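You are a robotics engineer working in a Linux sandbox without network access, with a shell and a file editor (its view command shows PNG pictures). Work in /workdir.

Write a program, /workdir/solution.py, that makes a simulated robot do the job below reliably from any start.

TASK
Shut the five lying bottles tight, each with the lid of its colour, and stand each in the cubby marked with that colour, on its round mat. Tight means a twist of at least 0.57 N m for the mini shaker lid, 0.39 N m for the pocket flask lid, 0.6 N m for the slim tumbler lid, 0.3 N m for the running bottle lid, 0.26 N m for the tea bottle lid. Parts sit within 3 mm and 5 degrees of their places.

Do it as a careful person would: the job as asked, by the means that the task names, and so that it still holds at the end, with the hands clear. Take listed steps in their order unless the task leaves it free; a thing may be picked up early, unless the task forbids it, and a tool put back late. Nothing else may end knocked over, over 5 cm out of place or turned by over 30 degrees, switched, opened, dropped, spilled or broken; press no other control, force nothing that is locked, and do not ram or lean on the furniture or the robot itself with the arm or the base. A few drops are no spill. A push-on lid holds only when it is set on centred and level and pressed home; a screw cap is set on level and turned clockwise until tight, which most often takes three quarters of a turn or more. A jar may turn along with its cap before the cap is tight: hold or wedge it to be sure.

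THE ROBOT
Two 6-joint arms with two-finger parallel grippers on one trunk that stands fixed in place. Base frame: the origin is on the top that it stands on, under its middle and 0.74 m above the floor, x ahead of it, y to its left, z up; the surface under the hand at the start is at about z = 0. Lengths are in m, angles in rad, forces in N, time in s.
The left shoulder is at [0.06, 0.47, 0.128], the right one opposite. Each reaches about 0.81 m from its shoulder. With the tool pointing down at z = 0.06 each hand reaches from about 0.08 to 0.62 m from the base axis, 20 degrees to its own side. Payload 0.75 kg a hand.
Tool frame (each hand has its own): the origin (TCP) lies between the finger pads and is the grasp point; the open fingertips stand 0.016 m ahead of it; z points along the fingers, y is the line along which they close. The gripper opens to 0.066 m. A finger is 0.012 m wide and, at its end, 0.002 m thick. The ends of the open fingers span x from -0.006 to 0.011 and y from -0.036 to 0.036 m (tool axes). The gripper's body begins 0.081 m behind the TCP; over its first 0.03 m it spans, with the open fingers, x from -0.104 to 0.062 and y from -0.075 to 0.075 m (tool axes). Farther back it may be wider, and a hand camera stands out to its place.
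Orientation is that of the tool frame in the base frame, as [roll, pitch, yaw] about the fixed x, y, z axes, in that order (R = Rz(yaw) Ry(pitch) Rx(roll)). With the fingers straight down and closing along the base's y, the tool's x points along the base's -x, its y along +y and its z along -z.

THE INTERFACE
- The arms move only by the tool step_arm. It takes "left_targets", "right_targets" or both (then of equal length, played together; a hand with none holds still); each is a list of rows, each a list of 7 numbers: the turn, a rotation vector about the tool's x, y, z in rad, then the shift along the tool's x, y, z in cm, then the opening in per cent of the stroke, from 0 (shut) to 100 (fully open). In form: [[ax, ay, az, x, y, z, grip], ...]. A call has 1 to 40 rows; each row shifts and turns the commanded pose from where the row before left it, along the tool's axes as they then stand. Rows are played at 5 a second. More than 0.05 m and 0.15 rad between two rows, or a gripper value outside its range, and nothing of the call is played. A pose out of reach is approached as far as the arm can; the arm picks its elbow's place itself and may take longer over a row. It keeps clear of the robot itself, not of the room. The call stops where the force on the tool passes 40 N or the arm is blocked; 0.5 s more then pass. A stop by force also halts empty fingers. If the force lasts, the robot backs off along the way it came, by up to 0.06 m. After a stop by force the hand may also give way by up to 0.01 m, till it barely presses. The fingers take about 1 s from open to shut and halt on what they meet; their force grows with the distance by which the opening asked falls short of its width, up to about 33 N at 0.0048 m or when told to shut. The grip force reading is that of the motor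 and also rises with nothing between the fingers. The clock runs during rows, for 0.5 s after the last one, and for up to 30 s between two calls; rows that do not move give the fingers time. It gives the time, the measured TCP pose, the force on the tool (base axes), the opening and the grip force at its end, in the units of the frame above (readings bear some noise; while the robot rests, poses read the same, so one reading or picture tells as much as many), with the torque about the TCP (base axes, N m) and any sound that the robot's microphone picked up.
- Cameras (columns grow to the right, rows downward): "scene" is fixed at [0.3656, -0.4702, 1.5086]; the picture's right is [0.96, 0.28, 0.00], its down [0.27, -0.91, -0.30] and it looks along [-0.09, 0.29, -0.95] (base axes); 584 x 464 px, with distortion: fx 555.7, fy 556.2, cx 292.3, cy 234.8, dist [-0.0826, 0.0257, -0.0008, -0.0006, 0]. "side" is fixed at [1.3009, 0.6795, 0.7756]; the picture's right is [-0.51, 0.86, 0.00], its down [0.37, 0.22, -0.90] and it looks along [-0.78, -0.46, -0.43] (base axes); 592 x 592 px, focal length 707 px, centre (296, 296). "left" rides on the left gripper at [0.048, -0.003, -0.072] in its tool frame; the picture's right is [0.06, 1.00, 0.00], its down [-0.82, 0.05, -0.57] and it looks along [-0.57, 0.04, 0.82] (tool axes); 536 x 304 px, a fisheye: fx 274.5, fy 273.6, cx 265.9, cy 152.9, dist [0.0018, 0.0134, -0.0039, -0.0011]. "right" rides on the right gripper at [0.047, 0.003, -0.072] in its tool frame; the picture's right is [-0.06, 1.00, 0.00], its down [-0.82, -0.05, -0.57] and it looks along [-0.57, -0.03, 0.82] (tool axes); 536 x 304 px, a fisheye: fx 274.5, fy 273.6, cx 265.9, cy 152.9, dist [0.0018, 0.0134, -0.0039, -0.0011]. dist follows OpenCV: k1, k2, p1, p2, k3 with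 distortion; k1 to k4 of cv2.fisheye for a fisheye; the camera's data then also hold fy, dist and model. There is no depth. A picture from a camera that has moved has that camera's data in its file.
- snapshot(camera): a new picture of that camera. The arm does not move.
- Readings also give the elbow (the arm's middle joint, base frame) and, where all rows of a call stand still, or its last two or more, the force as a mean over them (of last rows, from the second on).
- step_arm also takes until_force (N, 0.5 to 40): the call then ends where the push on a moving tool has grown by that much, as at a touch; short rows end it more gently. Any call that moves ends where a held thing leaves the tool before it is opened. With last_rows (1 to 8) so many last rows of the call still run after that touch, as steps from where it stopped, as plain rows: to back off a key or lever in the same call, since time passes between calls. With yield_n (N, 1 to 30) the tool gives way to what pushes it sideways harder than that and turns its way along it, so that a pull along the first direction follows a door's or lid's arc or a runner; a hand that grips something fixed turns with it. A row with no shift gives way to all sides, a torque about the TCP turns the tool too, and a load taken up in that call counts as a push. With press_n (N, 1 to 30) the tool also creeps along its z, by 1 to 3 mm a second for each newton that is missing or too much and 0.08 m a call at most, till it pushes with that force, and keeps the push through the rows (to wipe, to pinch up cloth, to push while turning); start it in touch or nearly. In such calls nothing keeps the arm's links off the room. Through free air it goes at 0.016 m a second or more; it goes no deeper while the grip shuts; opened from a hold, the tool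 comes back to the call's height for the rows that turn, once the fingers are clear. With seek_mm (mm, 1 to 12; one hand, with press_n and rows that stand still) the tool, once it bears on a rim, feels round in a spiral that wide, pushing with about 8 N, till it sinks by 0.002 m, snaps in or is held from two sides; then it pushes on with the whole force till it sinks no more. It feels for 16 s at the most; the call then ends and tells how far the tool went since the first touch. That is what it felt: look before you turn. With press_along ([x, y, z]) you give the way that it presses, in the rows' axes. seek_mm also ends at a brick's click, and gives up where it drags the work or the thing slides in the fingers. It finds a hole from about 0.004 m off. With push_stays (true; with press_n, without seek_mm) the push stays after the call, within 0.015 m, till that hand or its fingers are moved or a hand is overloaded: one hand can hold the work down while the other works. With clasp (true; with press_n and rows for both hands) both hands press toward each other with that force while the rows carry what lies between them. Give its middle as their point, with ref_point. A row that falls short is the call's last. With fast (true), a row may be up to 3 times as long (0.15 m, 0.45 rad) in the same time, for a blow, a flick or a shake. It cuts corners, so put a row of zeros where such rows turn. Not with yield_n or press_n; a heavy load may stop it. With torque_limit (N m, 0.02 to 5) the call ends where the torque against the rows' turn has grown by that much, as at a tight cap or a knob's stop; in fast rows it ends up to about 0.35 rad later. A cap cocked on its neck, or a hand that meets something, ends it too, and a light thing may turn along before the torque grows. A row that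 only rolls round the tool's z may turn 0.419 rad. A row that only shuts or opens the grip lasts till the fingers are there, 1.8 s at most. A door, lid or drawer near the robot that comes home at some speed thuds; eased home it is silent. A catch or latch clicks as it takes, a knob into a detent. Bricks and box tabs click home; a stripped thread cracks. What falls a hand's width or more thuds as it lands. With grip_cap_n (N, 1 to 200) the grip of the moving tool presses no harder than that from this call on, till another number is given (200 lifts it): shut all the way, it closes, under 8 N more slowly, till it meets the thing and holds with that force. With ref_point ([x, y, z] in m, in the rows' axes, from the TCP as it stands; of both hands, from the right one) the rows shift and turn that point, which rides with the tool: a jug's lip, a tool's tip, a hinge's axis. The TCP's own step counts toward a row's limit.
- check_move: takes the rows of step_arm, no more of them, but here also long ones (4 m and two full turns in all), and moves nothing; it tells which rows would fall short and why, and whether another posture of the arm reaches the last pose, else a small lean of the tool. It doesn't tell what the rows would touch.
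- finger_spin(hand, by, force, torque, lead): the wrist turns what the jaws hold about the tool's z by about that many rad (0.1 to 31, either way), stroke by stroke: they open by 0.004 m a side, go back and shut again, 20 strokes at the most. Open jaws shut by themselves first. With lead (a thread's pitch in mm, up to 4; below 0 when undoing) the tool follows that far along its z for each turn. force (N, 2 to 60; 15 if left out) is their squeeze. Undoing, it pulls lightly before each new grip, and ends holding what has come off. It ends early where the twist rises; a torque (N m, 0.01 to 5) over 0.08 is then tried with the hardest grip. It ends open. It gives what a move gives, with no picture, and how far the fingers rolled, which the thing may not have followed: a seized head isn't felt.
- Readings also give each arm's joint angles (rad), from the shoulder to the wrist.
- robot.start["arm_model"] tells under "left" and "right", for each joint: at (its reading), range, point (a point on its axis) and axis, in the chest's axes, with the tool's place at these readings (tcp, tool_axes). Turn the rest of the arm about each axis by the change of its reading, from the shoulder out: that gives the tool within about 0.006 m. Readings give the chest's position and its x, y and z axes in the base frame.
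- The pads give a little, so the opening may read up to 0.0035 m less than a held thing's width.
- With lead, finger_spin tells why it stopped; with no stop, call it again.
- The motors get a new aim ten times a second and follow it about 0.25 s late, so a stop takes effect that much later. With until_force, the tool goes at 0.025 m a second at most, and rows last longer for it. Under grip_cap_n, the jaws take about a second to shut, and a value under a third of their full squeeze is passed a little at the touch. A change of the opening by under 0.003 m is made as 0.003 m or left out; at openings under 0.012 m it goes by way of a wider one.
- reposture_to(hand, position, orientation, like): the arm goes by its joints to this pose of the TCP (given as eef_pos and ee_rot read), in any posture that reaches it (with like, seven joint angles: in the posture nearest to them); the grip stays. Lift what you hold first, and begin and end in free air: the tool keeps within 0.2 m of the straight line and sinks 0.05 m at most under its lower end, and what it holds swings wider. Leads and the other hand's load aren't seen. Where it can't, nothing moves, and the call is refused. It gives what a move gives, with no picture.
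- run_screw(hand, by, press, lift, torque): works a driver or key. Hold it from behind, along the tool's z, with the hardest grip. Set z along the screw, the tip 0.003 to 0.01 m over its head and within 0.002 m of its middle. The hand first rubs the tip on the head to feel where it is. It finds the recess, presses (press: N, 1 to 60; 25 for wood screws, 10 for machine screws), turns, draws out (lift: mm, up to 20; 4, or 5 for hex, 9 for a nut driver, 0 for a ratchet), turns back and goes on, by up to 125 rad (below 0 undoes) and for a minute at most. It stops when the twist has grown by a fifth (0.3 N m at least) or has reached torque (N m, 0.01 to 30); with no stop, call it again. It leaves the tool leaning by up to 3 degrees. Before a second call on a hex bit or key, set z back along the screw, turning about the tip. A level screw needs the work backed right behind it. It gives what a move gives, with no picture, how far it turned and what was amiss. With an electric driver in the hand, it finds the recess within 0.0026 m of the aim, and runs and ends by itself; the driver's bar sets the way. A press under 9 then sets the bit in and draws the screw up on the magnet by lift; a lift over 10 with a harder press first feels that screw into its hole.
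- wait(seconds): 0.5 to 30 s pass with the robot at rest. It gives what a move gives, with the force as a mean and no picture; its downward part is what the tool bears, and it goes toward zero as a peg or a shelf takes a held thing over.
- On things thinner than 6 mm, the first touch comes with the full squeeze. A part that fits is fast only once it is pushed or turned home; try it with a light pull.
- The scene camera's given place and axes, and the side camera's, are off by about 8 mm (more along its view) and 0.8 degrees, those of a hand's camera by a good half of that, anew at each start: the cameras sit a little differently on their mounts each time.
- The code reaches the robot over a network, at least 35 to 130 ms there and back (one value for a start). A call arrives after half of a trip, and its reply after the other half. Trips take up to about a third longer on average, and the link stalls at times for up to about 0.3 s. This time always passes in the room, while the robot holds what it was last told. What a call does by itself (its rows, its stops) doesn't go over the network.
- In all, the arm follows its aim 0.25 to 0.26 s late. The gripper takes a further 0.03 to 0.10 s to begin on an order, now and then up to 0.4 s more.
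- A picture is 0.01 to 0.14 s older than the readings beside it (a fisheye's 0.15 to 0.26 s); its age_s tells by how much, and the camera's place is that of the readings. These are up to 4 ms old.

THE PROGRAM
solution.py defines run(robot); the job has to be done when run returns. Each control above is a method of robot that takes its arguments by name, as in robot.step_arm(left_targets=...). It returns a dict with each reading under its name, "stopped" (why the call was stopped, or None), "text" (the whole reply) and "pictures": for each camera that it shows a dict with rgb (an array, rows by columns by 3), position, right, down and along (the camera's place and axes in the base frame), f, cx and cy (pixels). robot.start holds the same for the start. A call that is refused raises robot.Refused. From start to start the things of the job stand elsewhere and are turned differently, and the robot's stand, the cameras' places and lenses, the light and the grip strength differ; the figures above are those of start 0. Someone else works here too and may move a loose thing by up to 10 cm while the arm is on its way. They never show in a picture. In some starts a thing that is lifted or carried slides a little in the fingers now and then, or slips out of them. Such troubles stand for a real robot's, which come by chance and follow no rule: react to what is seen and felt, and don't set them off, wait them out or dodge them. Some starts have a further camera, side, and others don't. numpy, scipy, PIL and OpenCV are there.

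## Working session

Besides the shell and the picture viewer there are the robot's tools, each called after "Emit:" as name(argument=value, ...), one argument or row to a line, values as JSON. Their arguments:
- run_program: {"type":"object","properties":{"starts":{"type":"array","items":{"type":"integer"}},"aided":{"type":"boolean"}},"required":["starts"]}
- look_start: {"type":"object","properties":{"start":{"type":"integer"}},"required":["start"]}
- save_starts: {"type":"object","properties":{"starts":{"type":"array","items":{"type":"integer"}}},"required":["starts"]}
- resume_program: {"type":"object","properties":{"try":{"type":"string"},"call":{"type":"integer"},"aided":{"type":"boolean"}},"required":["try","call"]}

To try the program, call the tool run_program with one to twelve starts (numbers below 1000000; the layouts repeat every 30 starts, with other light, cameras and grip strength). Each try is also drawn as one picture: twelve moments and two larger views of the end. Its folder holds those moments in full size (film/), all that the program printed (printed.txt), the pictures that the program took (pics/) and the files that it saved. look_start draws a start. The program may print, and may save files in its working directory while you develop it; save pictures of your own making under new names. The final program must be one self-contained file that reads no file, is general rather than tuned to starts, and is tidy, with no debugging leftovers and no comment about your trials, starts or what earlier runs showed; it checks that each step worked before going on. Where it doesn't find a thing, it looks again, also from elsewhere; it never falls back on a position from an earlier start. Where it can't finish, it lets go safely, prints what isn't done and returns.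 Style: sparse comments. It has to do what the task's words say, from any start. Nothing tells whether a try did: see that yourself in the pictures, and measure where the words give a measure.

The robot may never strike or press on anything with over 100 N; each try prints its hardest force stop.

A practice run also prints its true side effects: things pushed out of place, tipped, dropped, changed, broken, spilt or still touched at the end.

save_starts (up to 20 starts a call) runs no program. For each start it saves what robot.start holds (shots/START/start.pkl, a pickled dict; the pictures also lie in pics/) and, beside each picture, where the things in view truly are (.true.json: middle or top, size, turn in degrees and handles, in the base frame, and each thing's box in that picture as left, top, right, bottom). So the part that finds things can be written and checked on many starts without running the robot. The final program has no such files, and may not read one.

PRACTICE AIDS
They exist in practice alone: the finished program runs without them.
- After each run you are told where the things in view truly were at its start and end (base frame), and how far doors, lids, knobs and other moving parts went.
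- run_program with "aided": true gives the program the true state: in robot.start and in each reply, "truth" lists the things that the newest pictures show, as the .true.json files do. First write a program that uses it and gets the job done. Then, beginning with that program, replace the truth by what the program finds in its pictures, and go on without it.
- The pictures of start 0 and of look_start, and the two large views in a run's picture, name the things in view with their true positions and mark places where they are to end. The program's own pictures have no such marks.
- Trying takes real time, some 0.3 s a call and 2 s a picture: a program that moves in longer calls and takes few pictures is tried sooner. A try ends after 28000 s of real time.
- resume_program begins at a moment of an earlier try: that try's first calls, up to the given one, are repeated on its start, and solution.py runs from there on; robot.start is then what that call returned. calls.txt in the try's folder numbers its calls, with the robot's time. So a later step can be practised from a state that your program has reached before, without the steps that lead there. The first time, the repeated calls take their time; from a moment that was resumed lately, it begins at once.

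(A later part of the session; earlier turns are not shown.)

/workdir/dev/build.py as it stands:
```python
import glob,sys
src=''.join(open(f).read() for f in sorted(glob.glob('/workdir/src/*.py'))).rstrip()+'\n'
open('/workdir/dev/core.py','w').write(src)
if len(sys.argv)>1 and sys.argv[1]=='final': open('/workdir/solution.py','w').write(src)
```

```bash
cd /workdir; cat src/30_world.py src/50_scene.py
```

```text
# ---------------------------------------------------------------- estimate of the scene

def about(point):
    """Maps a twist about the base origin to the same twist about point."""
    M = np.eye(6)
    M[3:, :3] = np.cross(point, np.eye(3))
    return M


class Belief:
    """Mean and covariance of all that is estimated."""

    def __init__(self):
        self.x, self.P = np.zeros(0), np.zeros((0, 0))

    def add(self, sigma):
        slots = len(self.x) + np.arange(len(sigma))
        self.x, self.P = np.pad(self.x, (0, len(sigma))), np.pad(self.P, (0, len(sigma)))
        self.loosen(slots, sigma)
        return slots

    def copy(self):
        return self.x.copy(), self.P.copy()

    def restore(self, copy):
        self.x, self.P = (a.copy() for a in copy)

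    def loosen(self, slots, sigma, keep=1.0):
        keep = np.broadcast_to(keep, len(slots))
        self.x[slots] *= keep
        self.P[slots] *= keep[:, None]
        self.P[:, slots] *= keep
        self.P[slots, slots] += np.square(sigma)

    def learn(self, J, miss, sigma, gate=np.inf):
        """Takes in a measurement, unless it lies more than gate deviations off."""
        trust = np.linalg.inv(J @ self.P @ J.T + np.eye(len(J)) * np.square(sigma))
        if miss @ trust @ miss < gate ** 2:
            gain = self.P @ J.T @ trust
            self.x, self.P = self.x + gain @ miss, self.P - gain @ J @ self.P


class Frame:
    """An uncertain pose, fixed in the room or riding on a parent; sigma lists three turns, then three shifts."""

    def __init__(self, belief, T, sigma, parent=None, shape=None):
        self.belief, self.slots, self.shape = belief, belief.add(np.zeros(6)), shape
        self.put(T, sigma, parent)

    def put(self, T, sigma, parent=None, pivot=None):
        self.rest, self.parent, self.pivot = T, parent, T[:3, 3] if pivot is None else pivot
        self.belief.loosen(self.slots, sigma, 0.0)

    def loosen(self, sigma):
        self.belief.loosen(self.slots, sigma)

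    @property
    def local(self):
        x = self.belief.x[self.slots]
        return pose(rotation(x[:3]), self.pivot + x[3:]) @ shift(-self.pivot) @ self.rest

    @property
    def T(self):
        return self.parent.T @ self.local if self.parent else self.local

    def motion(self):
        """The twist of this frame for a change of each estimated number."""
        J = self.parent.motion() if self.parent else np.zeros((6, len(self.belief.x)))
        base = self.parent.T if self.parent else np.eye(4)
        pivot = apply(base, self.pivot + self.belief.x[self.slots[3:]])
        J[:, self.slots] += about(-pivot) @ np.kron(np.eye(2), base[:3, :3])
        return J


def drift(frame, other, point):
    """How a point of a frame moves against another frame for a change of each estimated number."""
    return (about(point) @ (frame.motion() - other.motion()))[3:]


class Linkage:
    """Where an arm truly is: its readings plus fixed offsets, the play of the gears and a rest that wanders."""
    OFFSET = np.array([0.6, 1, 1, 1.5, 2, 3]) * DEG
    WANDER = np.array([0.12, 0.12, 0.15, 0.15, 0.2, 0.2]) * DEG
    PLAY = np.array([0.17, 0, 0, 0, 0, 0]) * DEG
    PLAY_SIGMA = np.array([0.15, 0.1, 0.1, 0.15, 0.15, 0.2]) * DEG

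    def __init__(self, belief, side, reading):
        self.belief, self.side = belief, side
        self.offset, self.wander, self.play = (belief.add(s) for s in (self.OFFSET, self.WANDER, self.PLAY_SIGMA))
        belief.x[self.play] = self.PLAY
        self.read, self.flank = read_joints(reading, side), np.zeros(6)

    def advance(self, postures):
        for q in postures:
            step = q - self.read
            self.flank = np.clip(self.flank + step / (0.3 * DEG), -1, 1)
            keep = np.exp(-np.abs(step) / 0.15 - np.abs(step[:5]).sum() / 0.6)
            self.belief.loosen(self.wander, self.WANDER * np.sqrt(1 - keep ** 2), keep)
            self.read = q

    @property
    def error(self):
        x = self.belief.x
        return x[self.offset] + x[self.wander] - self.flank * x[self.play]

    @property
    def q(self):
        return self.read + self.error

    @property
    def T(self):
        return forward(self.side, self.q)

    def motion(self):
        J, screws = np.zeros((6, len(self.belief.x))), joint_screws(self.side, self.q)
        J[:, self.offset] = J[:, self.wander] = screws
        J[:, self.play] = -screws * self.flank
        return J


def unhidden(eye, points, scenery, tint=None):
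    """Which points nothing hides from eye; given a tint, also with nothing of that tint behind them."""
    free, distance = np.ones(len(points), bool), np.linalg.norm(points - eye, axis=1)
    for T, shape in scenery:
        sight = apply(inverse(T), eye), unit(points - eye) @ T[:3, :3]
        free &= (shape.depth(*sight) > distance - 0.002) & np.logical_not(shape.blends(*sight, tint))
    return free


class Sighting:
    """The colour borders of one thing as measured in one picture."""
    MISFIT = np.array([0.15 * DEG] * 3 + [0.00025] * 3)

    def __init__(self, view, camera, thing, scenery, reach=None):
        belief, Tc, To = thing.belief, camera.T, thing.T
        M, centre = inverse(Tc) @ To, apply(To, thing.shape.middle)
        self.J = about(centre) @ (thing.motion() - camera.motion())
        racks = [(inverse(other.T) @ Tc, other.shape) for other in scenery if other.shape.tint == 'wood']
        scenery = [(other.T, other.shape) for other in scenery if other is not thing]
        parts = []
        for tint, points, normals in thing.shape.outline(inverse(M)[:3, 3], view.f):
            seen = view.inside(view.project(apply(M, points)))
            if seen.any():
                seen[seen] = unhidden(Tc[:3, 3], apply(To, points[seen]), scenery, tint)
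            if seen.any():
                points = apply(M, points[seen])
                shady = sum(np.isfinite(rack.depth(T[:3, 3], unit(points) @ T[:3, :3].T)) for T, rack in racks)
                parts.append((points, normals[seen] @ M[:3, :3].T, tint, shady))
        self.count = sum(len(part[0]) for part in parts)
        if self.count < 6:
            self.count = self.support = self.against = 0
            return
        points, normals = (np.vstack([part[k] for part in parts]) for k in (0, 1))
        zoom = view.f / np.linalg.norm(points, axis=1, keepdims=True)
        pull = normals @ Tc[:3, :3].T * zoom
        self.A = np.c_[np.cross(apply(Tc, points) - centre, pull), pull]
        self.noise = np.hypot(0.5, 0.0003 * np.median(zoom))
        self.least = 8 * np.sqrt(0.5 * self.noise)
        spread = np.sqrt(np.einsum('ij,jk,ik->i', self.A, self.J @ belief.P @ self.J.T, self.A).max())
        self.reach = float(np.clip(3 * spread + 2 if reach is None else reach, self.least, 45))
        rim, telling = 0, np.ones(self.count)
        if isinstance(thing.shape, Solid):
            rim = 0.3 * np.median(zoom) * thing.shape.radius * (self.reach < 2.5 * self.least)
            if thing.shape.height > 0.1:
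                telling = 1.0 * (np.abs(unit(points) @ M[:3, 2]) < 0.87)  # seen end on, a side mirrors the room
        self.miss, self.sure = map(np.concatenate, zip(*[view.edges(*part, self.reach, rim) for part in parts]))
        inner, outer = view.across(points, normals, [-3, 5 * self.noise])[0].swapaxes(0, 1)
        tint = parts[-1][2]
        if tint == 'cream':
            telling = telling * (inner.max(-1) < 0.98 * view.glare)  # overexposed, it looks like the table
        wrong = np.maximum(telling * likeness(inner, 'grey'), likeness(outer, tint) * (len(parts) == 1))
        self.support = self.sure @ (np.abs(self.miss) < 2.4 * self.noise)
        self.against = wrong @ (self.sure < 0.3) + (telling * self.sure) @ (np.abs(self.miss) > 3.5 * self.noise)
        self.pixels = view.project(points)

    @property
    def doubtful(self):
        return self.against > 4 + 0.4 * self.support or self.support < 0.35 * self.count - 8

    @property
    def refuted(self):
        return self.against > max(15, 2 * self.support, 0.4 * self.count)

    def information(self, change, scale):
        scale = max(scale, 1.5 * self.noise)
        weight = self.sure / (1 + ((self.miss - self.A @ (self.J @ change)) / scale) ** 2) / (scale / 1.5) ** 2
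        A = np.c_[self.A, self.miss]
        swell = weight @ A  # all borders may be seen too far out or in together
        N = A.T @ (weight[:, None] * A) - np.outer(swell, swell) / (weight.sum() + self.noise ** -2)
        N = np.linalg.solve(np.eye(6) + N[:6, :6] * self.MISFIT ** 2, N[:6])
        return self.J.T @ N[:, :6] @ self.J, self.J.T @ N[:, 6]


def fit(view, camera, things, scenery=()):
    """Moves the belief till the things' outlines match the picture; gives the sightings."""
    belief = camera.belief
    prior, P = belief.x.copy(), belief.P
    sightings = {t: s for t in things for s in [Sighting(view, camera, t, scenery)] if s.count}
    settled = 0
    while sightings and settled < 2:
        settled += all(s.reach < 1.1 * s.least for s in sightings.values())
        change = np.zeros(len(prior))
        for share in (0.5, 0.25, 0.15):
            H, g = map(sum, zip(*[s.information(change, share * s.reach) for s in sightings.values()]))
            P = np.linalg.solve(np.eye(len(prior)) + belief.P @ H, belief.P)
            change = prior + P @ (g + H @ (belief.x - prior)) - belief.x
        belief.x = belief.x + change
        sightings = {t: s for t, old in sightings.items()
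                     for s in [Sighting(view, camera, t, scenery, 0.6 * old.reach)] if s.count}
    belief.P = (P + P.T) / 2
    return sightings




# ---------------------------------------------------------------- finding and following things

UPRIGHT, LYING, OVERTURNED = 0, np.pi / 2, np.pi  # how far the axis of a resting thing leans
CIRCLE = level(np.arange(12) * np.pi / 6)


def resting(shape, lean, x, y, yaw, floor=0.0):
    """Poses of a thing at rest with its middle over x, y; its top points toward yaw when it lies."""
    height = shape.radius if lean == LYING else shape.height / 2
    return placed(x, y, floor + height, yaw) @ turn(1, lean) @ shift(-shape.middle)


class Thing(Frame):
    def __init__(self, belief, model, shape, lean):
        super().__init__(belief, resting(shape, lean, 0, 0, 0), np.zeros(6), shape=shape)
        self.model = model
        self.facing = self.moves = self.setbacks = self.turned = 0
        self.found = self.tight = self.shelved = False

    @property
    def is_lid(self):
        return self.shape is self.model.lid

    @property
    def capped(self):
        return self.shape is self.model.shut

    @property
    def name(self):
        return self.model.name + ' lid' * self.is_lid

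    @property
    def two_faced(self):
        """Whether the outline hardly tells the foot from the top."""
        return self.capped or self.model.steel and not self.is_lid

    @property
    def middle(self):
        return apply(self.T, self.shape.middle)

    @property
    def lean(self):
        return (UPRIGHT, LYING, OVERTURNED)[int(round(angle_between(self.T[:3, 2], Z) / LYING))]

    def rest_at(self, T, sigma):
        self.put(T, [0, 0, 0.1 * (abs(T[2, 2]) < 0.5), sigma, sigma, 0], pivot=apply(T, self.shape.middle))
        self.found = True

    def slipped(self, grip, allowed=0.005):
        distance, angle = apart(inverse(self.local), grip)
        return distance > allowed or angle > 17 * allowed

    def slips(self):
        """Poses in the hand to which it may have slid or swung."""
        T, down = self.local, unit(-self.parent.T[2, :3] * [1, 0, 1])
        slides = [shift(slide * down) @ T for slide in np.arange(0, 0.045, 0.007)]
        return slides + [turn(1, swing) @ T for swing in (-0.45, -0.28, -0.12, 0.12, 0.28, 0.45)]

    def slip_to(self, T, askew):
        self.put(T, [askew, max(askew, 2.5 * DEG), askew, 0.003, 0.0003, 0.003], self.parent, np.zeros(3))

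    def unsettle(self, by=0.008):
        """Allows for a shift between the fingers, or for a push along the table."""
        if self.parent:
            self.loosen(by * np.array([1, 12, 1, 0.75, 0.06, 0.75]))
        else:
            self.loosen(by * np.array([0, 0, 12 * (self.lean == LYING), 1, 1, 0]))


class World:
    TABLE = np.arange(0.1, 0.54, 0.006), np.arange(-0.7, 0.7, 0.006)

    def __init__(self, robot):
        self.robot, self.reading, self.belief = robot, robot.start, Belief()
        self.arms = {side: Arm(self, side) for side in SIDE}
        self.bottles = {tint: Thing(self.belief, m, m.bottle, LYING) for tint, m in MODELS.items()}
        self.lids = {tint: Thing(self.belief, m, m.lid, UPRIGHT) for tint, m in MODELS.items()}
        self.rack = Frame(self.belief, np.eye(4), np.zeros(6), shape=Rack([]))
        self.nudge = 0.0  # how far the fingers may push low things aside
        self.cameras, self.views = {}, {name: View(picture) for name, picture in robot.start['pictures'].items()}
        for name, view in self.views.items():
            if name in SIDE:
                tool, mount = self.arms[name].tool, inverse(read_pose(self.reading, name)) @ view.stated
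                self.cameras[name] = Frame(self.belief, mount, [0.3 * DEG] * 3 + [0.005] * 3, tool)
                fit(view, self.cameras[name], [tool])
            else:
                pivot = Frame(self.belief, shift(0.35 * X), [0.5 * DEG] * 3 + [0.02, 0.02, 0.012])
                self.cameras[name] = Frame(self.belief, inverse(pivot.T) @ view.stated, np.zeros(6), pivot)

    @property
    def wanted(self):
        return [*self.bottles.values(), *(lid for tint, lid in self.lids.items() if not self.bottles[tint].capped)]

    @property
    def things(self):
        return [thing for thing in self.wanted if thing.found]

    @property
    def scenery(self):
        return [self.rack, *self.things, *(Balls(*arm.spheres()) for arm in self.arms.values())]

    def space(self, side, ignore=(), width=OPEN, load=None, other_arm=False):
        things = [(t.T, t.shape, Space.SLACK + self.nudge * (t.middle[2] < 0.04)) for t in self.things if t not in ignore]
        return Space(side, width, self.rack, things, other_arm and self.arms[OTHER[side]].spheres(), load)

    def floor(self, points):
        """The height of the table or the cubbies' floor under points."""
        return self.rack.shape.floor(apply(inverse(self.rack.T), points))

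    def borne(self, thing):
        return angle_between(thing.T[:3, 2], Z) < 8 * DEG and thing.T[2, 3] < self.floor(thing.middle) + 0.004

    def come_to_rest(self, thing, sigma):
        """Takes a thing that has left the fingers to rest right under where it was held."""
        tool, lean, axis = thing.parent, thing.lean, thing.T[:3, 2]
        spot = thing.T[:3, 3] if lean == UPRIGHT else thing.middle
        yaw = bearing(thing.T[:3, 2 if lean == LYING else 0])
        thing.rest_at(resting(thing.shape, lean, *spot[:2], yaw, self.floor(spot)), 0.1)
        rocking = 0.08 * angle_between(axis, thing.T[:3, 2])
        self.belief.learn(drift(thing, tool, spot)[:2], np.zeros(2), sigma + rocking)

    def centre(self, frame, thing, height, axes):
        """Takes in that a frame sits on a thing's axis, as far as these of its own axes go."""
        point, across = apply(thing.T, Z * height), frame.T[:3, axes].T
        thing.loosen([0.2 * DEG, 0.5 * DEG, 0.2 * DEG, 0.0005, 0.0002, 0.0005])
        self.belief.learn(across @ drift(thing, frame, point), across @ (frame.T[:3, 3] - point), 0.0008)

    def snapshot(self, name):
        picture = self.robot.snapshot(camera=name)['pictures'][name]
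        self.views[name] = View(picture, self.views[name].white)

    def colours(self, name, points):
        """What the newest picture shows at these points; black outside it."""
        view = self.views[name]
        px = view.project(apply(inverse(self.cameras[name].T), points.reshape(-1, 3)))
        inside = view.inside(px)
        px = np.where(inside[:, None], px, 0).round().astype(int)
        return (view.image[px[:, 1], px[:, 0]] * inside[:, None]).reshape(points.shape)

    def find_rack(self, name):
        """Looks for the top board with its five tags, and reads their order."""
        along, across = grid([0.008, 0.027], np.linspace(-0.028, 0.028, 3))
        tags = np.array([np.c_[along, across + k * Rack.PITCH, along * 0 + Rack.TOP] for k in range(-2, 3)])
        along, across = grid([-0.048, -0.008], np.linspace(-0.318, 0.318, 16))
        board = np.c_[along, across, along * 0 + Rack.TOP]
        x, y, yaw = grid(np.arange(0.08, 0.36, 0.007), np.arange(-0.2, 0.2, 0.008), np.arange(-12, 13, 3) * DEG)
        poses = placed(x, y, 0, yaw)
        colours = self.colours(name, apply(poses, board))
        wooden = (likeness(colours, 'wood') - likeness(colours, 'grey')).mean(1)
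        likely = np.argsort(-wooden)[:3000]
        colours = self.colours(name, apply(poses[likely], tags.reshape(-1, 3)))
        tinted = np.array([likeness(colours, tint).reshape(-1, 5, 6).mean(2) for tint in MODELS])
        orders = np.array(list(itertools.permutations(range(5))))
        match = tinted[orders, :, range(5)].mean(1) + wooden[likely]
        order, best = np.unravel_index(match.argmax(), match.shape)
        if (tinted[orders[order], best, range(5)] > 0.4).sum() < 2:
            return False
        self.rack.shape = Rack([list(MODELS)[k] for k in orders[order]])
        self.rack.put(poses[likely[best]], [0, 0, 2 * DEG, 0.1, 0.1, 0])
        self.align(name, self.rack, self.rack.T[:3, 3])
        fit(self.views[name], self.cameras[name], [self.rack])
        self.rack.loosen([0, 0, 0.3 * DEG, 0.005, 0.005, 0])
        return True

    def sight_line(self, name, thing):
        """Two directions across the line of sight to a thing, and how it moves along them with the belief."""
        camera, middle = self.cameras[name], apply(thing.T, thing.shape.middle)
        across = np.linalg.svd([middle - camera.T[:3, 3]])[2][1:]
        return across, across @ drift(thing, camera, middle)

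    def align(self, name, thing, point):
        """Takes in that the middle of a thing shows roughly where point does."""
        across, J = self.sight_line(name, thing)
        self.belief.learn(J, across @ (point - apply(thing.T, thing.shape.middle)), 0.004, 4)

    def guesses(self, name, thing, lean, least=0.3):
        """Resting poses in which the thing would cover patches of its colour, the likeliest first."""
        shape, eye = thing.shape, self.cameras[name].T[:3, 3]
        scenery = [(t.T, t.shape) for t in [self.rack, *self.things] if t is not thing]

        def cover(poses, filling):
            points = apply(poses, filling)
            colours = self.colours(name, points)
            tinted = (likeness(colours, shape.tint) + 2 * likeness(colours, shape.tint, True)) / 3
            tinted[tinted > 0] *= unhidden(eye, points[tinted > 0], scenery, shape.tint)
            return (tinted - likeness(colours, 'grey') / 2).mean(1)

        spots = grid(*self.TABLE, [2 * Rack.FLOOR]).T
        free = self.rack.shape.distance(apply(inverse(self.rack.T), spots)) > 0.01
        free &= (self.floor(spots) == 0) | (thing.capped and lean == UPRIGHT)
        free &= (np.linalg.norm(spots - thing.middle * [1, 1, 0], axis=1) < 0.15) | (not thing.found)
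        x, y, floor = *spots[free, :2].T, self.floor(spots[free])
        if not len(x):
            return
        patch = cover(placed(*apply(resting(shape, lean, x, y, 0, floor), shape.middle).T), 0.017 * CIRCLE)
        likely = np.argsort(-patch)[:300]
        k, yaw = grid(likely[patch[likely] > 0.1], np.arange(0, np.pi, 7.5 * DEG) if lean == LYING else [0.0])
        x, y, floor = (a[k.astype(int)] for a in (x, y, floor))
        poses = resting(shape, lean, x, y, yaw, floor)
        centring = shift(shape.middle - Z * shape.painted.mean()) if lean == LYING else np.eye(4)
        scores = cover(poses @ centring, shape.filling())
        for _ in range(2):
            if not len(scores) or scores.max() < least:
                return
            best = scores.argmax()
            scores[np.hypot(x - x[best], y - y[best]) < 0.03 + shape.height / 2] = 0
            yield poses[best] @ centring

    def neck_shows(self, name, bottle, T):
        """How much the picture shows a neck where pose T has it: bare steel is striped, a lid leaves a groove."""
        model, eye = bottle.model, self.cameras[name].T[:3, 3]
        if bottle.capped:
            heights, radius = model.seat + np.array([-0.012, -0.003, 0.006]), model.bottle.radius - 0.002
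        else:
            heights, radius = bottle.shape.height - np.array([0.003, 0.006, 0.009]), model.neck
        h, a = grid(heights, bearing(apply(inverse(T), eye)) + np.linspace(-1, 1, 9))
        points = apply(T, radius * level(a) + Z * h[:, None])
        colours = self.colours(name, points).reshape(3, 9, 3)
        scenery = [(other.T, other.shape) for other in self.scenery if other is not bottle]
        if colours.max(-1).min() == 0 or not unhidden(eye, points, scenery).all():
            return np.nan
        if bottle.capped:
            return np.median(np.abs(np.diff(np.log(colours + 0.03), 2, 0)).max(-1)) / 4
        return np.abs(np.diff(colours.max(-1), 2).mean(0)).mean()

    def outline_shows(self, name, bottle, T):
        seen = self.trial(name, bottle, partial(self.set_at, name, bottle, T))[0]
        return (seen.support - seen.against - seen.count / 2) / 300 if seen else np.nan

    def check_facing(self, name, bottle):
        """Takes a lying bottle to point the other way once the pictures so far speak for that."""
        T, shows = bottle.shape.end_for_end(bottle.T), self.neck_shows if bottle.two_faced else self.outline_shows
        bottle.facing += np.nan_to_num(shows(name, bottle, bottle.T) - shows(name, bottle, T))
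        if bottle.facing < 0:
            bottle.facing = -bottle.facing
            self.set_at(name, bottle, T)
            fit(self.views[name], self.cameras[name], [bottle], self.scenery)

    def set_at(self, name, thing, T):
        thing.rest_at(T, 0.1)
        self.align(name, thing, thing.middle)

    def trial(self, name, thing, place):
        """How a thing fits the picture once place() has set it, where, and how far turned; nothing changes."""
        saved, state, axis = self.belief.copy(), dict(vars(thing)), thing.T[:3, 2]
        place()
        seen = fit(self.views[name], self.cameras[name], [thing], self.scenery).get(thing)
        result = seen, thing.local, angle_between(axis, thing.T[:3, 2])
        self.belief.restore(saved)
        vars(thing).update(state)
        return result

    def check_slip(self, name, thing):
        """Takes a held thing to have slid or swung if the picture fits that clearly better."""
        def merit(seen, _, turned):
            return 1.5 * seen.support - seen.against - seen.count / 2 - 20 * turned if seen else 0

        def slipped(T):
            return self.trial(name, thing, partial(thing.slip_to, T, askew))

        for askew in (0.3 * DEG, 4 * DEG):  # it is askew only where something has pushed it
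            kept = self.trial(name, thing, lambda: None)
            if askew < DEG or kept[0] and kept[0].against > 4 + 0.5 * kept[0].support:
                best = max(map(slipped, thing.slips()), key=lambda result: merit(*result))
                if merit(*slipped(best[1])) > 10 + 1.1 * max(0, merit(*kept)):
                    thing.slip_to(best[1], askew)

    def find(self, name, thing, least=0):
        """Sets a thing where the newest picture shows it best, if that scores more than least."""
        options, scores = [thing.unsettle] * thing.found, []
        for lean in (UPRIGHT, LYING):
            for T in self.guesses(name, thing, lean):
                ways = sorted([T, thing.shape.end_for_end(T)], key=lambda way: -way[:3, 2] @ thing.T[:3, 2])
                for T in [T] if lean == UPRIGHT else ways[:1] if thing.two_faced and not thing.capped else ways:
                    options.append(partial(self.set_at, name, thing, T))
        for seen, _, turned in (self.trial(name, thing, place) for place in options):
            good = seen and seen.support > max(24 if name in SIDE else 10, 0.3 * seen.count, 2 * seen.against)
            scores.append((seen.support - seen.against) * (1 if turned < 1 else 0.9 if turned > 2 else 0.6) if good else 0)
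        if max(scores, default=0) <= least:
            return False
        options[int(np.argmax(scores))]()
        thing.facing = 0.05
        return True

    def match(self, name, known):
        """Fits things to the newest picture together, or else one by one, leaving out those that disagree."""
        before, picture = self.belief.copy(), (self.views[name], self.cameras[name])
        seen = fit(*picture, known, self.scenery)
        if any(sighting.doubtful for thing, sighting in seen.items() if thing is not self.rack):
            self.belief.restore(before)
            for thing in sorted(seen, key=lambda thing: -seen[thing].count):
                before = self.belief.copy()
                seen.update(fit(*picture, [thing], self.scenery))
                if seen[thing].doubtful:
                    self.belief.restore(before)
        return seen

    def study(self, name):
        """Corrects the belief by the newest picture, and searches it for what is not where it was."""
        view, camera = self.views[name], self.cameras[name]
        loose = [t for t in self.things if not t.parent and not t.shelved]
        known = [self.rack, *(t for t in self.things if not t.shelved)] if name in SIDE else loose
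        for thing in sorted(loose, key=lambda t: angle_between(t.middle - camera.T[:3, 3], camera.T[:3, 2])):
            J = self.sight_line(name, thing)[1]
            if name not in SIDE:
                thing.unsettle(0.003)
            elif np.trace(J @ self.belief.P @ J.T) > 0.011 ** 2:
                for T in itertools.islice(self.guesses(name, thing, thing.lean, 0.65), 1):
                    self.align(name, thing, apply(T, thing.shape.middle))
            elif thing.lean == UPRIGHT and not thing.is_lid:
                thing.unsettle(0.0005)
        load = name in SIDE and self.arms[name].load
        if load and not self.borne(load):
            self.check_slip(name, load)
        seen = self.match(name, known)
        doubtful = [t for t in loose if t in seen and seen[t].doubtful]
        for thing in self.wanted:
            old = seen[thing] if thing in doubtful else None
            if old or not thing.found:
                least = 1.5 * max(0, old.support - old.against) + 5 if old else 0
                if self.find(name, thing, least) or old and old.support > old.against + 10:
                    seen.update(fit(view, camera, [thing], self.scenery))
                elif old and old.refuted:
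                    thing.found = False
        for thing in self.things:
            if thing in seen and not thing.parent:
                if thing.lean == LYING and not thing.is_lid and (name in SIDE or thing.facing < 0.1):
                    self.check_facing(name, thing)
                if name not in SIDE:
                    thing.unsettle(0.003)
        return seen

    def look(self, name):
        self.snapshot(name)
        return self.study(name)
```

```bash
cd /workdir/dev; python3 build.py final; cd ..; python3 -c "import ast;ast.parse(open('solution.py').read())"; python3 -m pyflakes solution.py 2>&1 | head; grep -n "open(\|pickle\|import \|/workdir\|truth\|debug" solution.py; wc solution.py; awk 'length>130' solution.py | wc -l; cp solution.py dev/solution_037.py
```

```text
python3.13: No module named pyflakes
2:import itertools
3:from functools import partial
5:import cv2
6:import numpy as np
7:from scipy.ndimage import maximum_filter1d
8:from scipy.spatial.distance import cdist
9:from scipy.spatial.transform import Rotation
  2095  12247 100201 solution.py
0
```

Emit:
run_program(
  starts=[70012,70013,70014,70015,70016,70017,70018,70019,70020,70021,70022,70023],
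  aided=false,
)

```text
start 70012: the program ran to its end; ended at 1513 s after 818 calls; force stops 0; side effects: none; picture: runs/037_start70012/film.png
truly, at the start (base frame, m): mini shaker middle [0.316, -0.407, 0.028], turned 83.0 degrees; pocket flask middle [0.375, 0.278, 0.024], turned 90.0 degrees; slim tumbler middle [0.35, -0.214, 0.027], turned 101.0 degrees; running bottle middle [0.371, 0.409, 0.027], turned 83.0 degrees; tea bottle middle [0.351, -0.311, 0.026], turned 91.0 degrees; mini shaker lid middle [0.406, 0.041, 0.015], turned 86.0 degrees; pocket flask lid middle [0.365, -0.13, 0.016], turned 92.0 degrees; slim tumbler lid middle [0.283, 0.111, 0.014], turned 98.0 degrees; running bottle lid middle [0.35, -0.039, 0.018], turned 80.0 degrees; tea bottle lid middle [0.387, 0.208, 0.014], turned 92.0 degrees
truly, at the end (base frame, m): mini shaker middle [0.164, 0.128, 0.085], turned 107.0 degrees; pocket flask middle [0.162, -0.256, 0.091], turned 36.0 degrees; slim tumbler middle [0.164, 0.255, 0.08], turned 157.0 degrees; running bottle middle [0.163, -0.128, 0.091], turned 44.0 degrees; tea bottle middle [0.164, 0.0, 0.087], turned 146.0 degrees; mini shaker lid middle [0.164, 0.128, 0.156], turned -149.0 degrees; pocket flask lid middle [0.162, -0.256, 0.17], turned -39.0 degrees; slim tumbler lid middle [0.164, 0.255, 0.145], turned -126.0 degrees; running bottle lid middle [0.163, -0.128, 0.172], turned -145.0 degrees; tea bottle lid middle [0.164, 0.0, 0.16], turned 164.0 degrees

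start 70013: the program ran to its end; ended at 1448 s after 772 calls; force stops 0; side effects: none; picture: runs/037_start70013/film.png
truly, at the start (base frame, m): mini shaker middle [0.358, -0.427, 0.028], turned 84.0 degrees; pocket flask middle [0.358, 0.315, 0.024], turned 91.0 degrees; slim tumbler middle [0.393, -0.182, 0.027], turned 101.0 degrees; running bottle middle [0.363, 0.425, 0.027], turned 82.0 degrees; tea bottle middle [0.398, -0.272, 0.026], turned 90.0 degrees; mini shaker lid middle [0.439, 0.023, 0.015], turned 87.0 degrees; pocket flask lid middle [0.353, -0.093, 0.016], turned 93.0 degrees; slim tumbler lid middle [0.327, 0.144, 0.014], turned 98.0 degrees; running bottle lid middle [0.339, -0.023, 0.018], turned 79.0 degrees; tea bottle lid middle [0.441, 0.247, 0.014], turned 91.0 degrees
truly, at the end (base frame, m): mini shaker middle [0.214, 0.128, 0.085], turned 122.0 degrees; pocket flask middle [0.214, -0.255, 0.091], turned 29.0 degrees; slim tumbler middle [0.215, 0.256, 0.08], turned 156.0 degrees; running bottle middle [0.215, -0.127, 0.091], turned 14.0 degrees; tea bottle middle [0.214, -0.001, 0.087], turned 141.0 degrees; mini shaker lid middle [0.214, 0.128, 0.156], turned 91.0 degrees; pocket flask lid middle [0.214, -0.255, 0.17], turned -145.0 degrees; slim tumbler lid middle [0.215, 0.256, 0.145], turned -93.0 degrees; running bottle lid middle [0.215, -0.127, 0.172], turned -67.0 degrees; tea bottle lid middle [0.214, -0.001, 0.16], turned 103.0 degrees
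Setback: the left arm was stopped: stopped in row 5 (left hand): the arm was blocked (forearm on something outside); the commanded pose is now the measured one

start 70014: the program ran to its end; ended at 1341 s after 729 calls; force stops 0; side effects: none; picture: runs/037_start70014/film.png
truly, at the start (base frame, m): mini shaker middle [0.33, -0.45, 0.028], turned 88.0 degrees; pocket flask middle [0.384, 0.282, 0.024], turned 92.0 degrees; slim tumbler middle [0.42, -0.201, 0.027], turned 87.0 degrees; running bottle middle [0.353, 0.436, 0.027], turned 101.0 degrees; tea bottle middle [0.387, -0.313, 0.026], turned 93.0 degrees; mini shaker lid middle [0.38, 0.005, 0.015], turned 91.0 degrees; pocket flask lid middle [0.385, -0.126, 0.016], turned 94.0 degrees; slim tumbler lid middle [0.435, 0.131, 0.014], turned 84.0 degrees; running bottle lid middle [0.477, 0.006, 0.018], turned 98.0 degrees; tea bottle lid middle [0.402, 0.208, 0.014], turned 94.0 degrees
truly, at the end (base frame, m): mini shaker middle [0.215, 0.128, 0.085], turned 120.0 degrees; pocket flask middle [0.213, -0.256, 0.091], turned 39.0 degrees; slim tumbler middle [0.214, 0.256, 0.08], turned 100.0 degrees; running bottle middle [0.213, -0.129, 0.091], turned 39.0 degrees; tea bottle middle [0.214, 0.0, 0.087], turned 120.0 degrees; mini shaker lid middle [0.215, 0.128, 0.156], turned 40.0 degrees; pocket flask lid middle [0.213, -0.256, 0.17], turned 43.0 degrees; slim tumbler lid middle [0.214, 0.256, 0.145], turned -144.0 degrees; running bottle lid middle [0.213, -0.129, 0.172], turned 167.0 degrees; tea bottle lid middle [0.214, 0.0, 0.16], turned 120.0 degrees

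start 70015: the program ran to its end; ended at 1262 s after 690 calls; force stops 0; side effects: none; picture: runs/037_start70015/film.png
truly, at the start (base frame, m): mini shaker middle [0.375, -0.424, 0.028], turned 95.0 degrees; pocket flask middle [0.426, 0.295, 0.024], turned 86.0 degrees; slim tumbler middle [0.397, -0.22, 0.027], turned 94.0 degrees; running bottle middle [0.301, 0.42, 0.027], turned 106.0 degrees; tea bottle middle [0.404, -0.296, 0.026], turned 91.0 degrees; mini shaker lid middle [0.368, 0.033, 0.015], turned 98.0 degrees; pocket flask lid middle [0.389, -0.111, 0.016], turned 88.0 degrees; slim tumbler lid middle [0.367, 0.111, 0.014], turned 91.0 degrees; running bottle lid middle [0.456, 0.0, 0.018], turned 103.0 degrees; tea bottle lid middle [0.438, 0.223, 0.014], turned 92.0 degrees
truly, at the end (base frame, m): mini shaker middle [0.214, 0.128, 0.085], turned 149.0 degrees; pocket flask middle [0.214, -0.256, 0.091], turned 28.0 degrees; slim tumbler middle [0.215, 0.255, 0.08], turned 122.0 degrees; running bottle middle [0.213, -0.128, 0.091], turned 23.0 degrees; tea bottle middle [0.213, 0.0, 0.087], turned -109.0 degrees; mini shaker lid middle [0.214, 0.128, 0.156], turned -147.0 degrees; pocket flask lid middle [0.214, -0.256, 0.17], turned -48.0 degrees; slim tumbler lid middle [0.215, 0.255, 0.145], turned -125.0 degrees; running bottle lid middle [0.213, -0.128, 0.172], turned 46.0 degrees; tea bottle lid middle [0.213, 0.0, 0.16], turned -99.0 degrees

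start 70016: the program ran to its end; ended at 1378 s after 736 calls; force stops 0; side effects: none; picture: runs/037_start70016/film.png
truly, at the start (base frame, m): mini shaker middle [0.329, -0.452, 0.028], turned 88.0 degrees; pocket flask middle [0.385, 0.339, 0.024], turned 88.0 degrees; slim tumbler middle [0.443, -0.16, 0.027], turned 93.0 degrees; running bottle middle [0.366, 0.52, 0.027], turned 91.0 degrees; tea bottle middle [0.409, -0.276, 0.026], turned 89.0 degrees; mini shaker lid middle [0.378, 0.003, 0.015], turned 91.0 degrees; pocket flask lid middle [0.36, -0.068, 0.016], turned 90.0 degrees; slim tumbler lid middle [0.422, 0.172, 0.014], turned 90.0 degrees; running bottle lid middle [0.41, 0.074, 0.018], turned 88.0 degrees; tea bottle lid middle [0.463, 0.242, 0.014], turned 90.0 degrees
truly, at the end (base frame, m): mini shaker middle [0.215, 0.178, 0.085], turned 137.0 degrees; pocket flask middle [0.213, -0.207, 0.091], turned 91.0 degrees; slim tumbler middle [0.215, 0.306, 0.08], turned 131.0 degrees; running bottle middle [0.213, -0.078, 0.091], turned 40.0 degrees; tea bottle middle [0.215, 0.049, 0.087], turned 138.0 degrees; mini shaker lid middle [0.215, 0.178, 0.156], turned 172.0 degrees; pocket flask lid middle [0.213, -0.207, 0.17], turned 80.0 degrees; slim tumbler lid middle [0.215, 0.306, 0.145], turned -174.0 degrees; running bottle lid middle [0.213, -0.078, 0.172], turned -59.0 degrees; tea bottle lid middle [0.215, 0.049, 0.16], turned 166.0 degrees

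start 70017: the program ran to its end; ended at 1375 s after 718 calls; force stops 0; side effects: none; picture: runs/037_start70017/film.png
truly, at the start (base frame, m): mini shaker middle [0.372, -0.413, 0.028], turned 101.0 degrees; pocket flask middle [0.361, 0.336, 0.024], turned 88.0 degrees; slim tumbler middle [0.445, -0.148, 0.027], turned 98.0 degrees; running bottle middle [0.337, 0.442, 0.027], turned 97.0 degrees; tea bottle middle [0.426, -0.265, 0.026], turned 88.0 degrees; mini shaker lid middle [0.316, 0.041, 0.015], turned 104.0 degrees; pocket flask lid middle [0.338, -0.071, 0.016], turned 90.0 degrees; slim tumbler lid middle [0.392, 0.18, 0.014], turned 95.0 degrees; running bottle lid middle [0.428, 0.003, 0.018], turned 94.0 degrees; tea bottle lid middle [0.482, 0.253, 0.014], turned 89.0 degrees
truly, at the end (base frame, m): mini shaker middle [0.214, 0.178, 0.085], turned 121.0 degrees; pocket flask middle [0.213, -0.206, 0.091], turned 68.0 degrees; slim tumbler middle [0.215, 0.306, 0.08], turned 92.0 degrees; running bottle middle [0.214, -0.078, 0.091], turned 47.0 degrees; tea bottle middle [0.213, 0.05, 0.087], turned 104.0 degrees; mini shaker lid middle [0.214, 0.178, 0.156], turned -93.0 degrees; pocket flask lid middle [0.213, -0.206, 0.17], turned -21.0 degrees; slim tumbler lid middle [0.215, 0.306, 0.145], turned -150.0 degrees; running bottle lid middle [0.214, -0.078, 0.172], turned -96.0 degrees; tea bottle lid middle [0.213, 0.05, 0.16], turned -117.0 degrees

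start 70018: the program ran to its end; ended at 1345 s after 715 calls; force stops 0; side effects: none; picture: runs/037_start70018/film.png
truly, at the start (base frame, m): mini shaker middle [0.324, -0.412, 0.028], turned 81.0 degrees; pocket flask middle [0.365, 0.295, 0.024], turned 86.0 degrees; slim tumbler middle [0.408, -0.207, 0.027], turned 84.0 degrees; running bottle middle [0.355, 0.4, 0.027], turned 95.0 degrees; tea bottle middle [0.426, -0.31, 0.026], turned 91.0 degrees; mini shaker lid middle [0.431, 0.032, 0.015], turned 84.0 degrees; pocket flask lid middle [0.326, -0.111, 0.016], turned 88.0 degrees; slim tumbler lid middle [0.438, 0.124, 0.014], turned 81.0 degrees; running bottle lid middle [0.431, -0.042, 0.018], turned 92.0 degrees; tea bottle lid middle [0.46, 0.21, 0.014], turned 92.0 degrees
truly, at the end (base frame, m): mini shaker middle [0.214, 0.129, 0.085], turned 138.0 degrees; pocket flask middle [0.213, -0.257, 0.091], turned 9.0 degrees; slim tumbler middle [0.214, 0.256, 0.08], turned 141.0 degrees; running bottle middle [0.213, -0.128, 0.091], turned 27.0 degrees; tea bottle middle [0.213, 0.0, 0.087], turned -90.0 degrees; mini shaker lid middle [0.214, 0.129, 0.156], turned 144.0 degrees; pocket flask lid middle [0.213, -0.257, 0.17], turned -62.0 degrees; slim tumbler lid middle [0.214, 0.256, 0.145], turned 172.0 degrees; running bottle lid middle [0.213, -0.128, 0.172], turned -40.0 degrees; tea bottle lid middle [0.213, 0.0, 0.16], turned -65.0 degrees

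start 70019: the program ran to its end; ended at 1416 s after 765 calls; force stops 0; side effects: none; picture: runs/037_start70019/film.png
truly, at the start (base frame, m): mini shaker middle [0.301, -0.484, 0.028], turned 91.0 degrees; pocket flask middle [0.431, 0.304, 0.024], turned 84.0 degrees; slim tumbler middle [0.352, -0.183, 0.027], turned 94.0 degrees; running bottle middle [0.326, 0.455, 0.027], turned 104.0 degrees; tea bottle middle [0.381, -0.325, 0.026], turned 85.0 degrees; mini shaker lid middle [0.323, -0.027, 0.015], turned 94.0 degrees; pocket flask lid middle [0.377, -0.101, 0.016], turned 86.0 degrees; slim tumbler lid middle [0.323, 0.148, 0.014], turned 91.0 degrees; running bottle lid middle [0.472, 0.031, 0.018], turned 101.0 degrees; tea bottle lid middle [0.465, 0.189, 0.014], turned 86.0 degrees
truly, at the end (base frame, m): mini shaker middle [0.214, 0.128, 0.085], turned 137.0 degrees; pocket flask middle [0.214, -0.257, 0.091], turned 21.0 degrees; slim tumbler middle [0.215, 0.257, 0.08], turned 92.0 degrees; running bottle middle [0.214, -0.128, 0.091], turned 63.0 degrees; tea bottle middle [0.213, 0.001, 0.087], turned -92.0 degrees; mini shaker lid middle [0.214, 0.128, 0.156], turned -84.0 degrees; pocket flask lid middle [0.214, -0.257, 0.17], turned 2.0 degrees; slim tumbler lid middle [0.215, 0.257, 0.145], turned 159.0 degrees; running bottle lid middle [0.214, -0.128, 0.172], turned 59.0 degrees; tea bottle lid middle [0.213, 0.001, 0.16], turned 3.0 degrees

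start 70020: the program ran to its end; ended at 2082 s after 1067 calls; force stops 0; side effects: bottle cup/cap on the floor; bottle cup/cap does not stay where it was left; picture: runs/037_start70020/film.png
truly, at the start (base frame, m): mini shaker middle [0.358, -0.395, 0.028], turned 95.0 degrees; pocket flask middle [0.397, 0.337, 0.024], turned 95.0 degrees; slim tumbler middle [0.408, -0.161, 0.027], turned 103.0 degrees; running bottle middle [0.332, 0.479, 0.027], turned 101.0 degrees; tea bottle middle [0.372, -0.262, 0.026], turned 93.0 degrees; mini shaker lid middle [0.35, 0.063, 0.015], turned 98.0 degrees; pocket flask lid middle [0.422, -0.07, 0.016], turned 97.0 degrees; slim tumbler lid middle [0.328, 0.161, 0.014], turned 100.0 degrees; running bottle lid middle [0.451, 0.048, 0.018], turned 98.0 degrees; tea bottle lid middle [0.384, 0.258, 0.014], turned 94.0 degrees
truly, at the end (base frame, m): 
Setback: the left hand did not get hold of the slim tumbler
Setback: the right hand did not get hold of the slim tumbler
Setback: the right hand did not get hold of the slim tumbler
Setback: the left hand did not get hold of the slim tumbler
Setback: the right hand did not get hold of the slim tumbler
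Setback: the left hand did not get hold of the slim tumbler
Setback: the right hand did not get hold of the slim tumbler
Not done: the slim tumbler is not shut tight.
Not done: the slim tumbler is not on its mat.

start 70021: the program ran to its end; ended at 1357 s after 718 calls; force stops 0; side effects: none; picture: runs/037_start70021/film.png
truly, at the start (base frame, m): mini shaker middle [0.433, -0.413, 0.028], turned 99.0 degrees; pocket flask middle [0.381, 0.29, 0.024], turned 93.0 degrees; slim tumbler middle [0.412, -0.194, 0.027], turned 94.0 degrees; running bottle middle [0.301, 0.434, 0.027], turned 109.0 degrees; tea bottle middle [0.377, -0.298, 0.026], turned 89.0 degrees; mini shaker lid middle [0.393, 0.043, 0.015], turned 102.0 degrees; pocket flask lid middle [0.389, -0.118, 0.016], turned 95.0 degrees; slim tumbler lid middle [0.385, 0.137, 0.014], turned 91.0 degrees; running bottle lid middle [0.478, 0.022, 0.018], turned 106.0 degrees; tea bottle lid middle [0.425, 0.221, 0.014], turned 90.0 degrees
truly, at the end (base frame, m): mini shaker middle [0.214, 0.128, 0.085], turned 156.0 degrees; pocket flask middle [0.212, -0.256, 0.091], turned 14.0 degrees; slim tumbler middle [0.215, 0.255, 0.08], turned 122.0 degrees; running bottle middle [0.213, -0.129, 0.091], turned 39.0 degrees; tea bottle middle [0.214, 0.001, 0.087], turned -104.0 degrees; mini shaker lid middle [0.214, 0.128, 0.156], turned -179.0 degrees; pocket flask lid middle [0.212, -0.256, 0.17], turned 37.0 degrees; slim tumbler lid middle [0.215, 0.255, 0.145], turned -137.0 degrees; running bottle lid middle [0.213, -0.129, 0.172], turned 47.0 degrees; tea bottle lid middle [0.214, 0.001, 0.16], turned -95.0 degrees

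start 70022: the program ran to its end; ended at 1496 s after 765 calls; force stops 0; side effects: none; picture: runs/037_start70022/film.png
truly, at the start (base frame, m): mini shaker middle [0.336, -0.409, 0.028], turned 77.0 degrees; pocket flask middle [0.43, 0.31, 0.024], turned 84.0 degrees; slim tumbler middle [0.353, -0.227, 0.027], turned 84.0 degrees; running bottle middle [0.379, 0.4, 0.027], turned 95.0 degrees; tea bottle middle [0.371, -0.306, 0.026], turned 88.0 degrees; mini shaker lid middle [0.469, 0.029, 0.015], turned 80.0 degrees; pocket flask lid middle [0.375, -0.095, 0.016], turned 86.0 degrees; slim tumbler lid middle [0.38, 0.104, 0.014], turned 81.0 degrees; running bottle lid middle [0.451, -0.042, 0.018], turned 92.0 degrees; tea bottle lid middle [0.429, 0.211, 0.014], turned 89.0 degrees
truly, at the end (base frame, m): mini shaker middle [0.215, 0.128, 0.085], turned 147.0 degrees; pocket flask middle [0.214, -0.256, 0.091], turned 17.0 degrees; slim tumbler middle [0.215, 0.256, 0.08], turned 125.0 degrees; running bottle middle [0.214, -0.128, 0.091], turned 30.0 degrees; tea bottle middle [0.215, 0.0, 0.087], turned 156.0 degrees; mini shaker lid middle [0.215, 0.128, 0.156], turned -72.0 degrees; pocket flask lid middle [0.214, -0.256, 0.17], turned -55.0 degrees; slim tumbler lid middle [0.215, 0.256, 0.145], turned -145.0 degrees; running bottle lid middle [0.214, -0.128, 0.172], turned 87.0 degrees; tea bottle lid middle [0.215, 0.0, 0.16], turned -163.0 degrees
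Setback: the running bottle is not where it should be

start 70023: the program ran to its end; ended at 1263 s after 698 calls; force stops 0; side effects: none; picture: runs/037_start70023/film.png
truly, at the start (base frame, m): mini shaker middle [0.305, -0.413, 0.028], turned 81.0 degrees; pocket flask middle [0.41, 0.28, 0.024], turned 91.0 degrees; slim tumbler middle [0.395, -0.211, 0.027], turned 96.0 degrees; running bottle middle [0.289, 0.399, 0.027], turned 95.0 degrees; tea bottle middle [0.389, -0.31, 0.026], turned 84.0 degrees; mini shaker lid middle [0.412, 0.032, 0.015], turned 84.0 degrees; pocket flask lid middle [0.408, -0.128, 0.016], turned 93.0 degrees; slim tumbler lid middle [0.352, 0.119, 0.014], turned 93.0 degrees; running bottle lid middle [0.361, -0.043, 0.018], turned 92.0 degrees; tea bottle lid middle [0.482, 0.202, 0.014], turned 85.0 degrees
truly, at the end (base frame, m): mini shaker middle [0.215, 0.128, 0.085], turned 148.0 degrees; pocket flask middle [0.214, -0.256, 0.091], turned 13.0 degrees; slim tumbler middle [0.214, 0.255, 0.08], turned 144.0 degrees; running bottle middle [0.213, -0.128, 0.091], turned 25.0 degrees; tea bottle middle [0.214, -0.001, 0.087], turned 143.0 degrees; mini shaker lid middle [0.215, 0.128, 0.156], turned -127.0 degrees; pocket flask lid middle [0.214, -0.256, 0.17], turned 37.0 degrees; slim tumbler lid middle [0.214, 0.255, 0.145], turned -114.0 degrees; running bottle lid middle [0.213, -0.128, 0.172], turned -56.0 degrees; tea bottle lid middle [0.214, -0.001, 0.16], turned 106.0 degrees
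```

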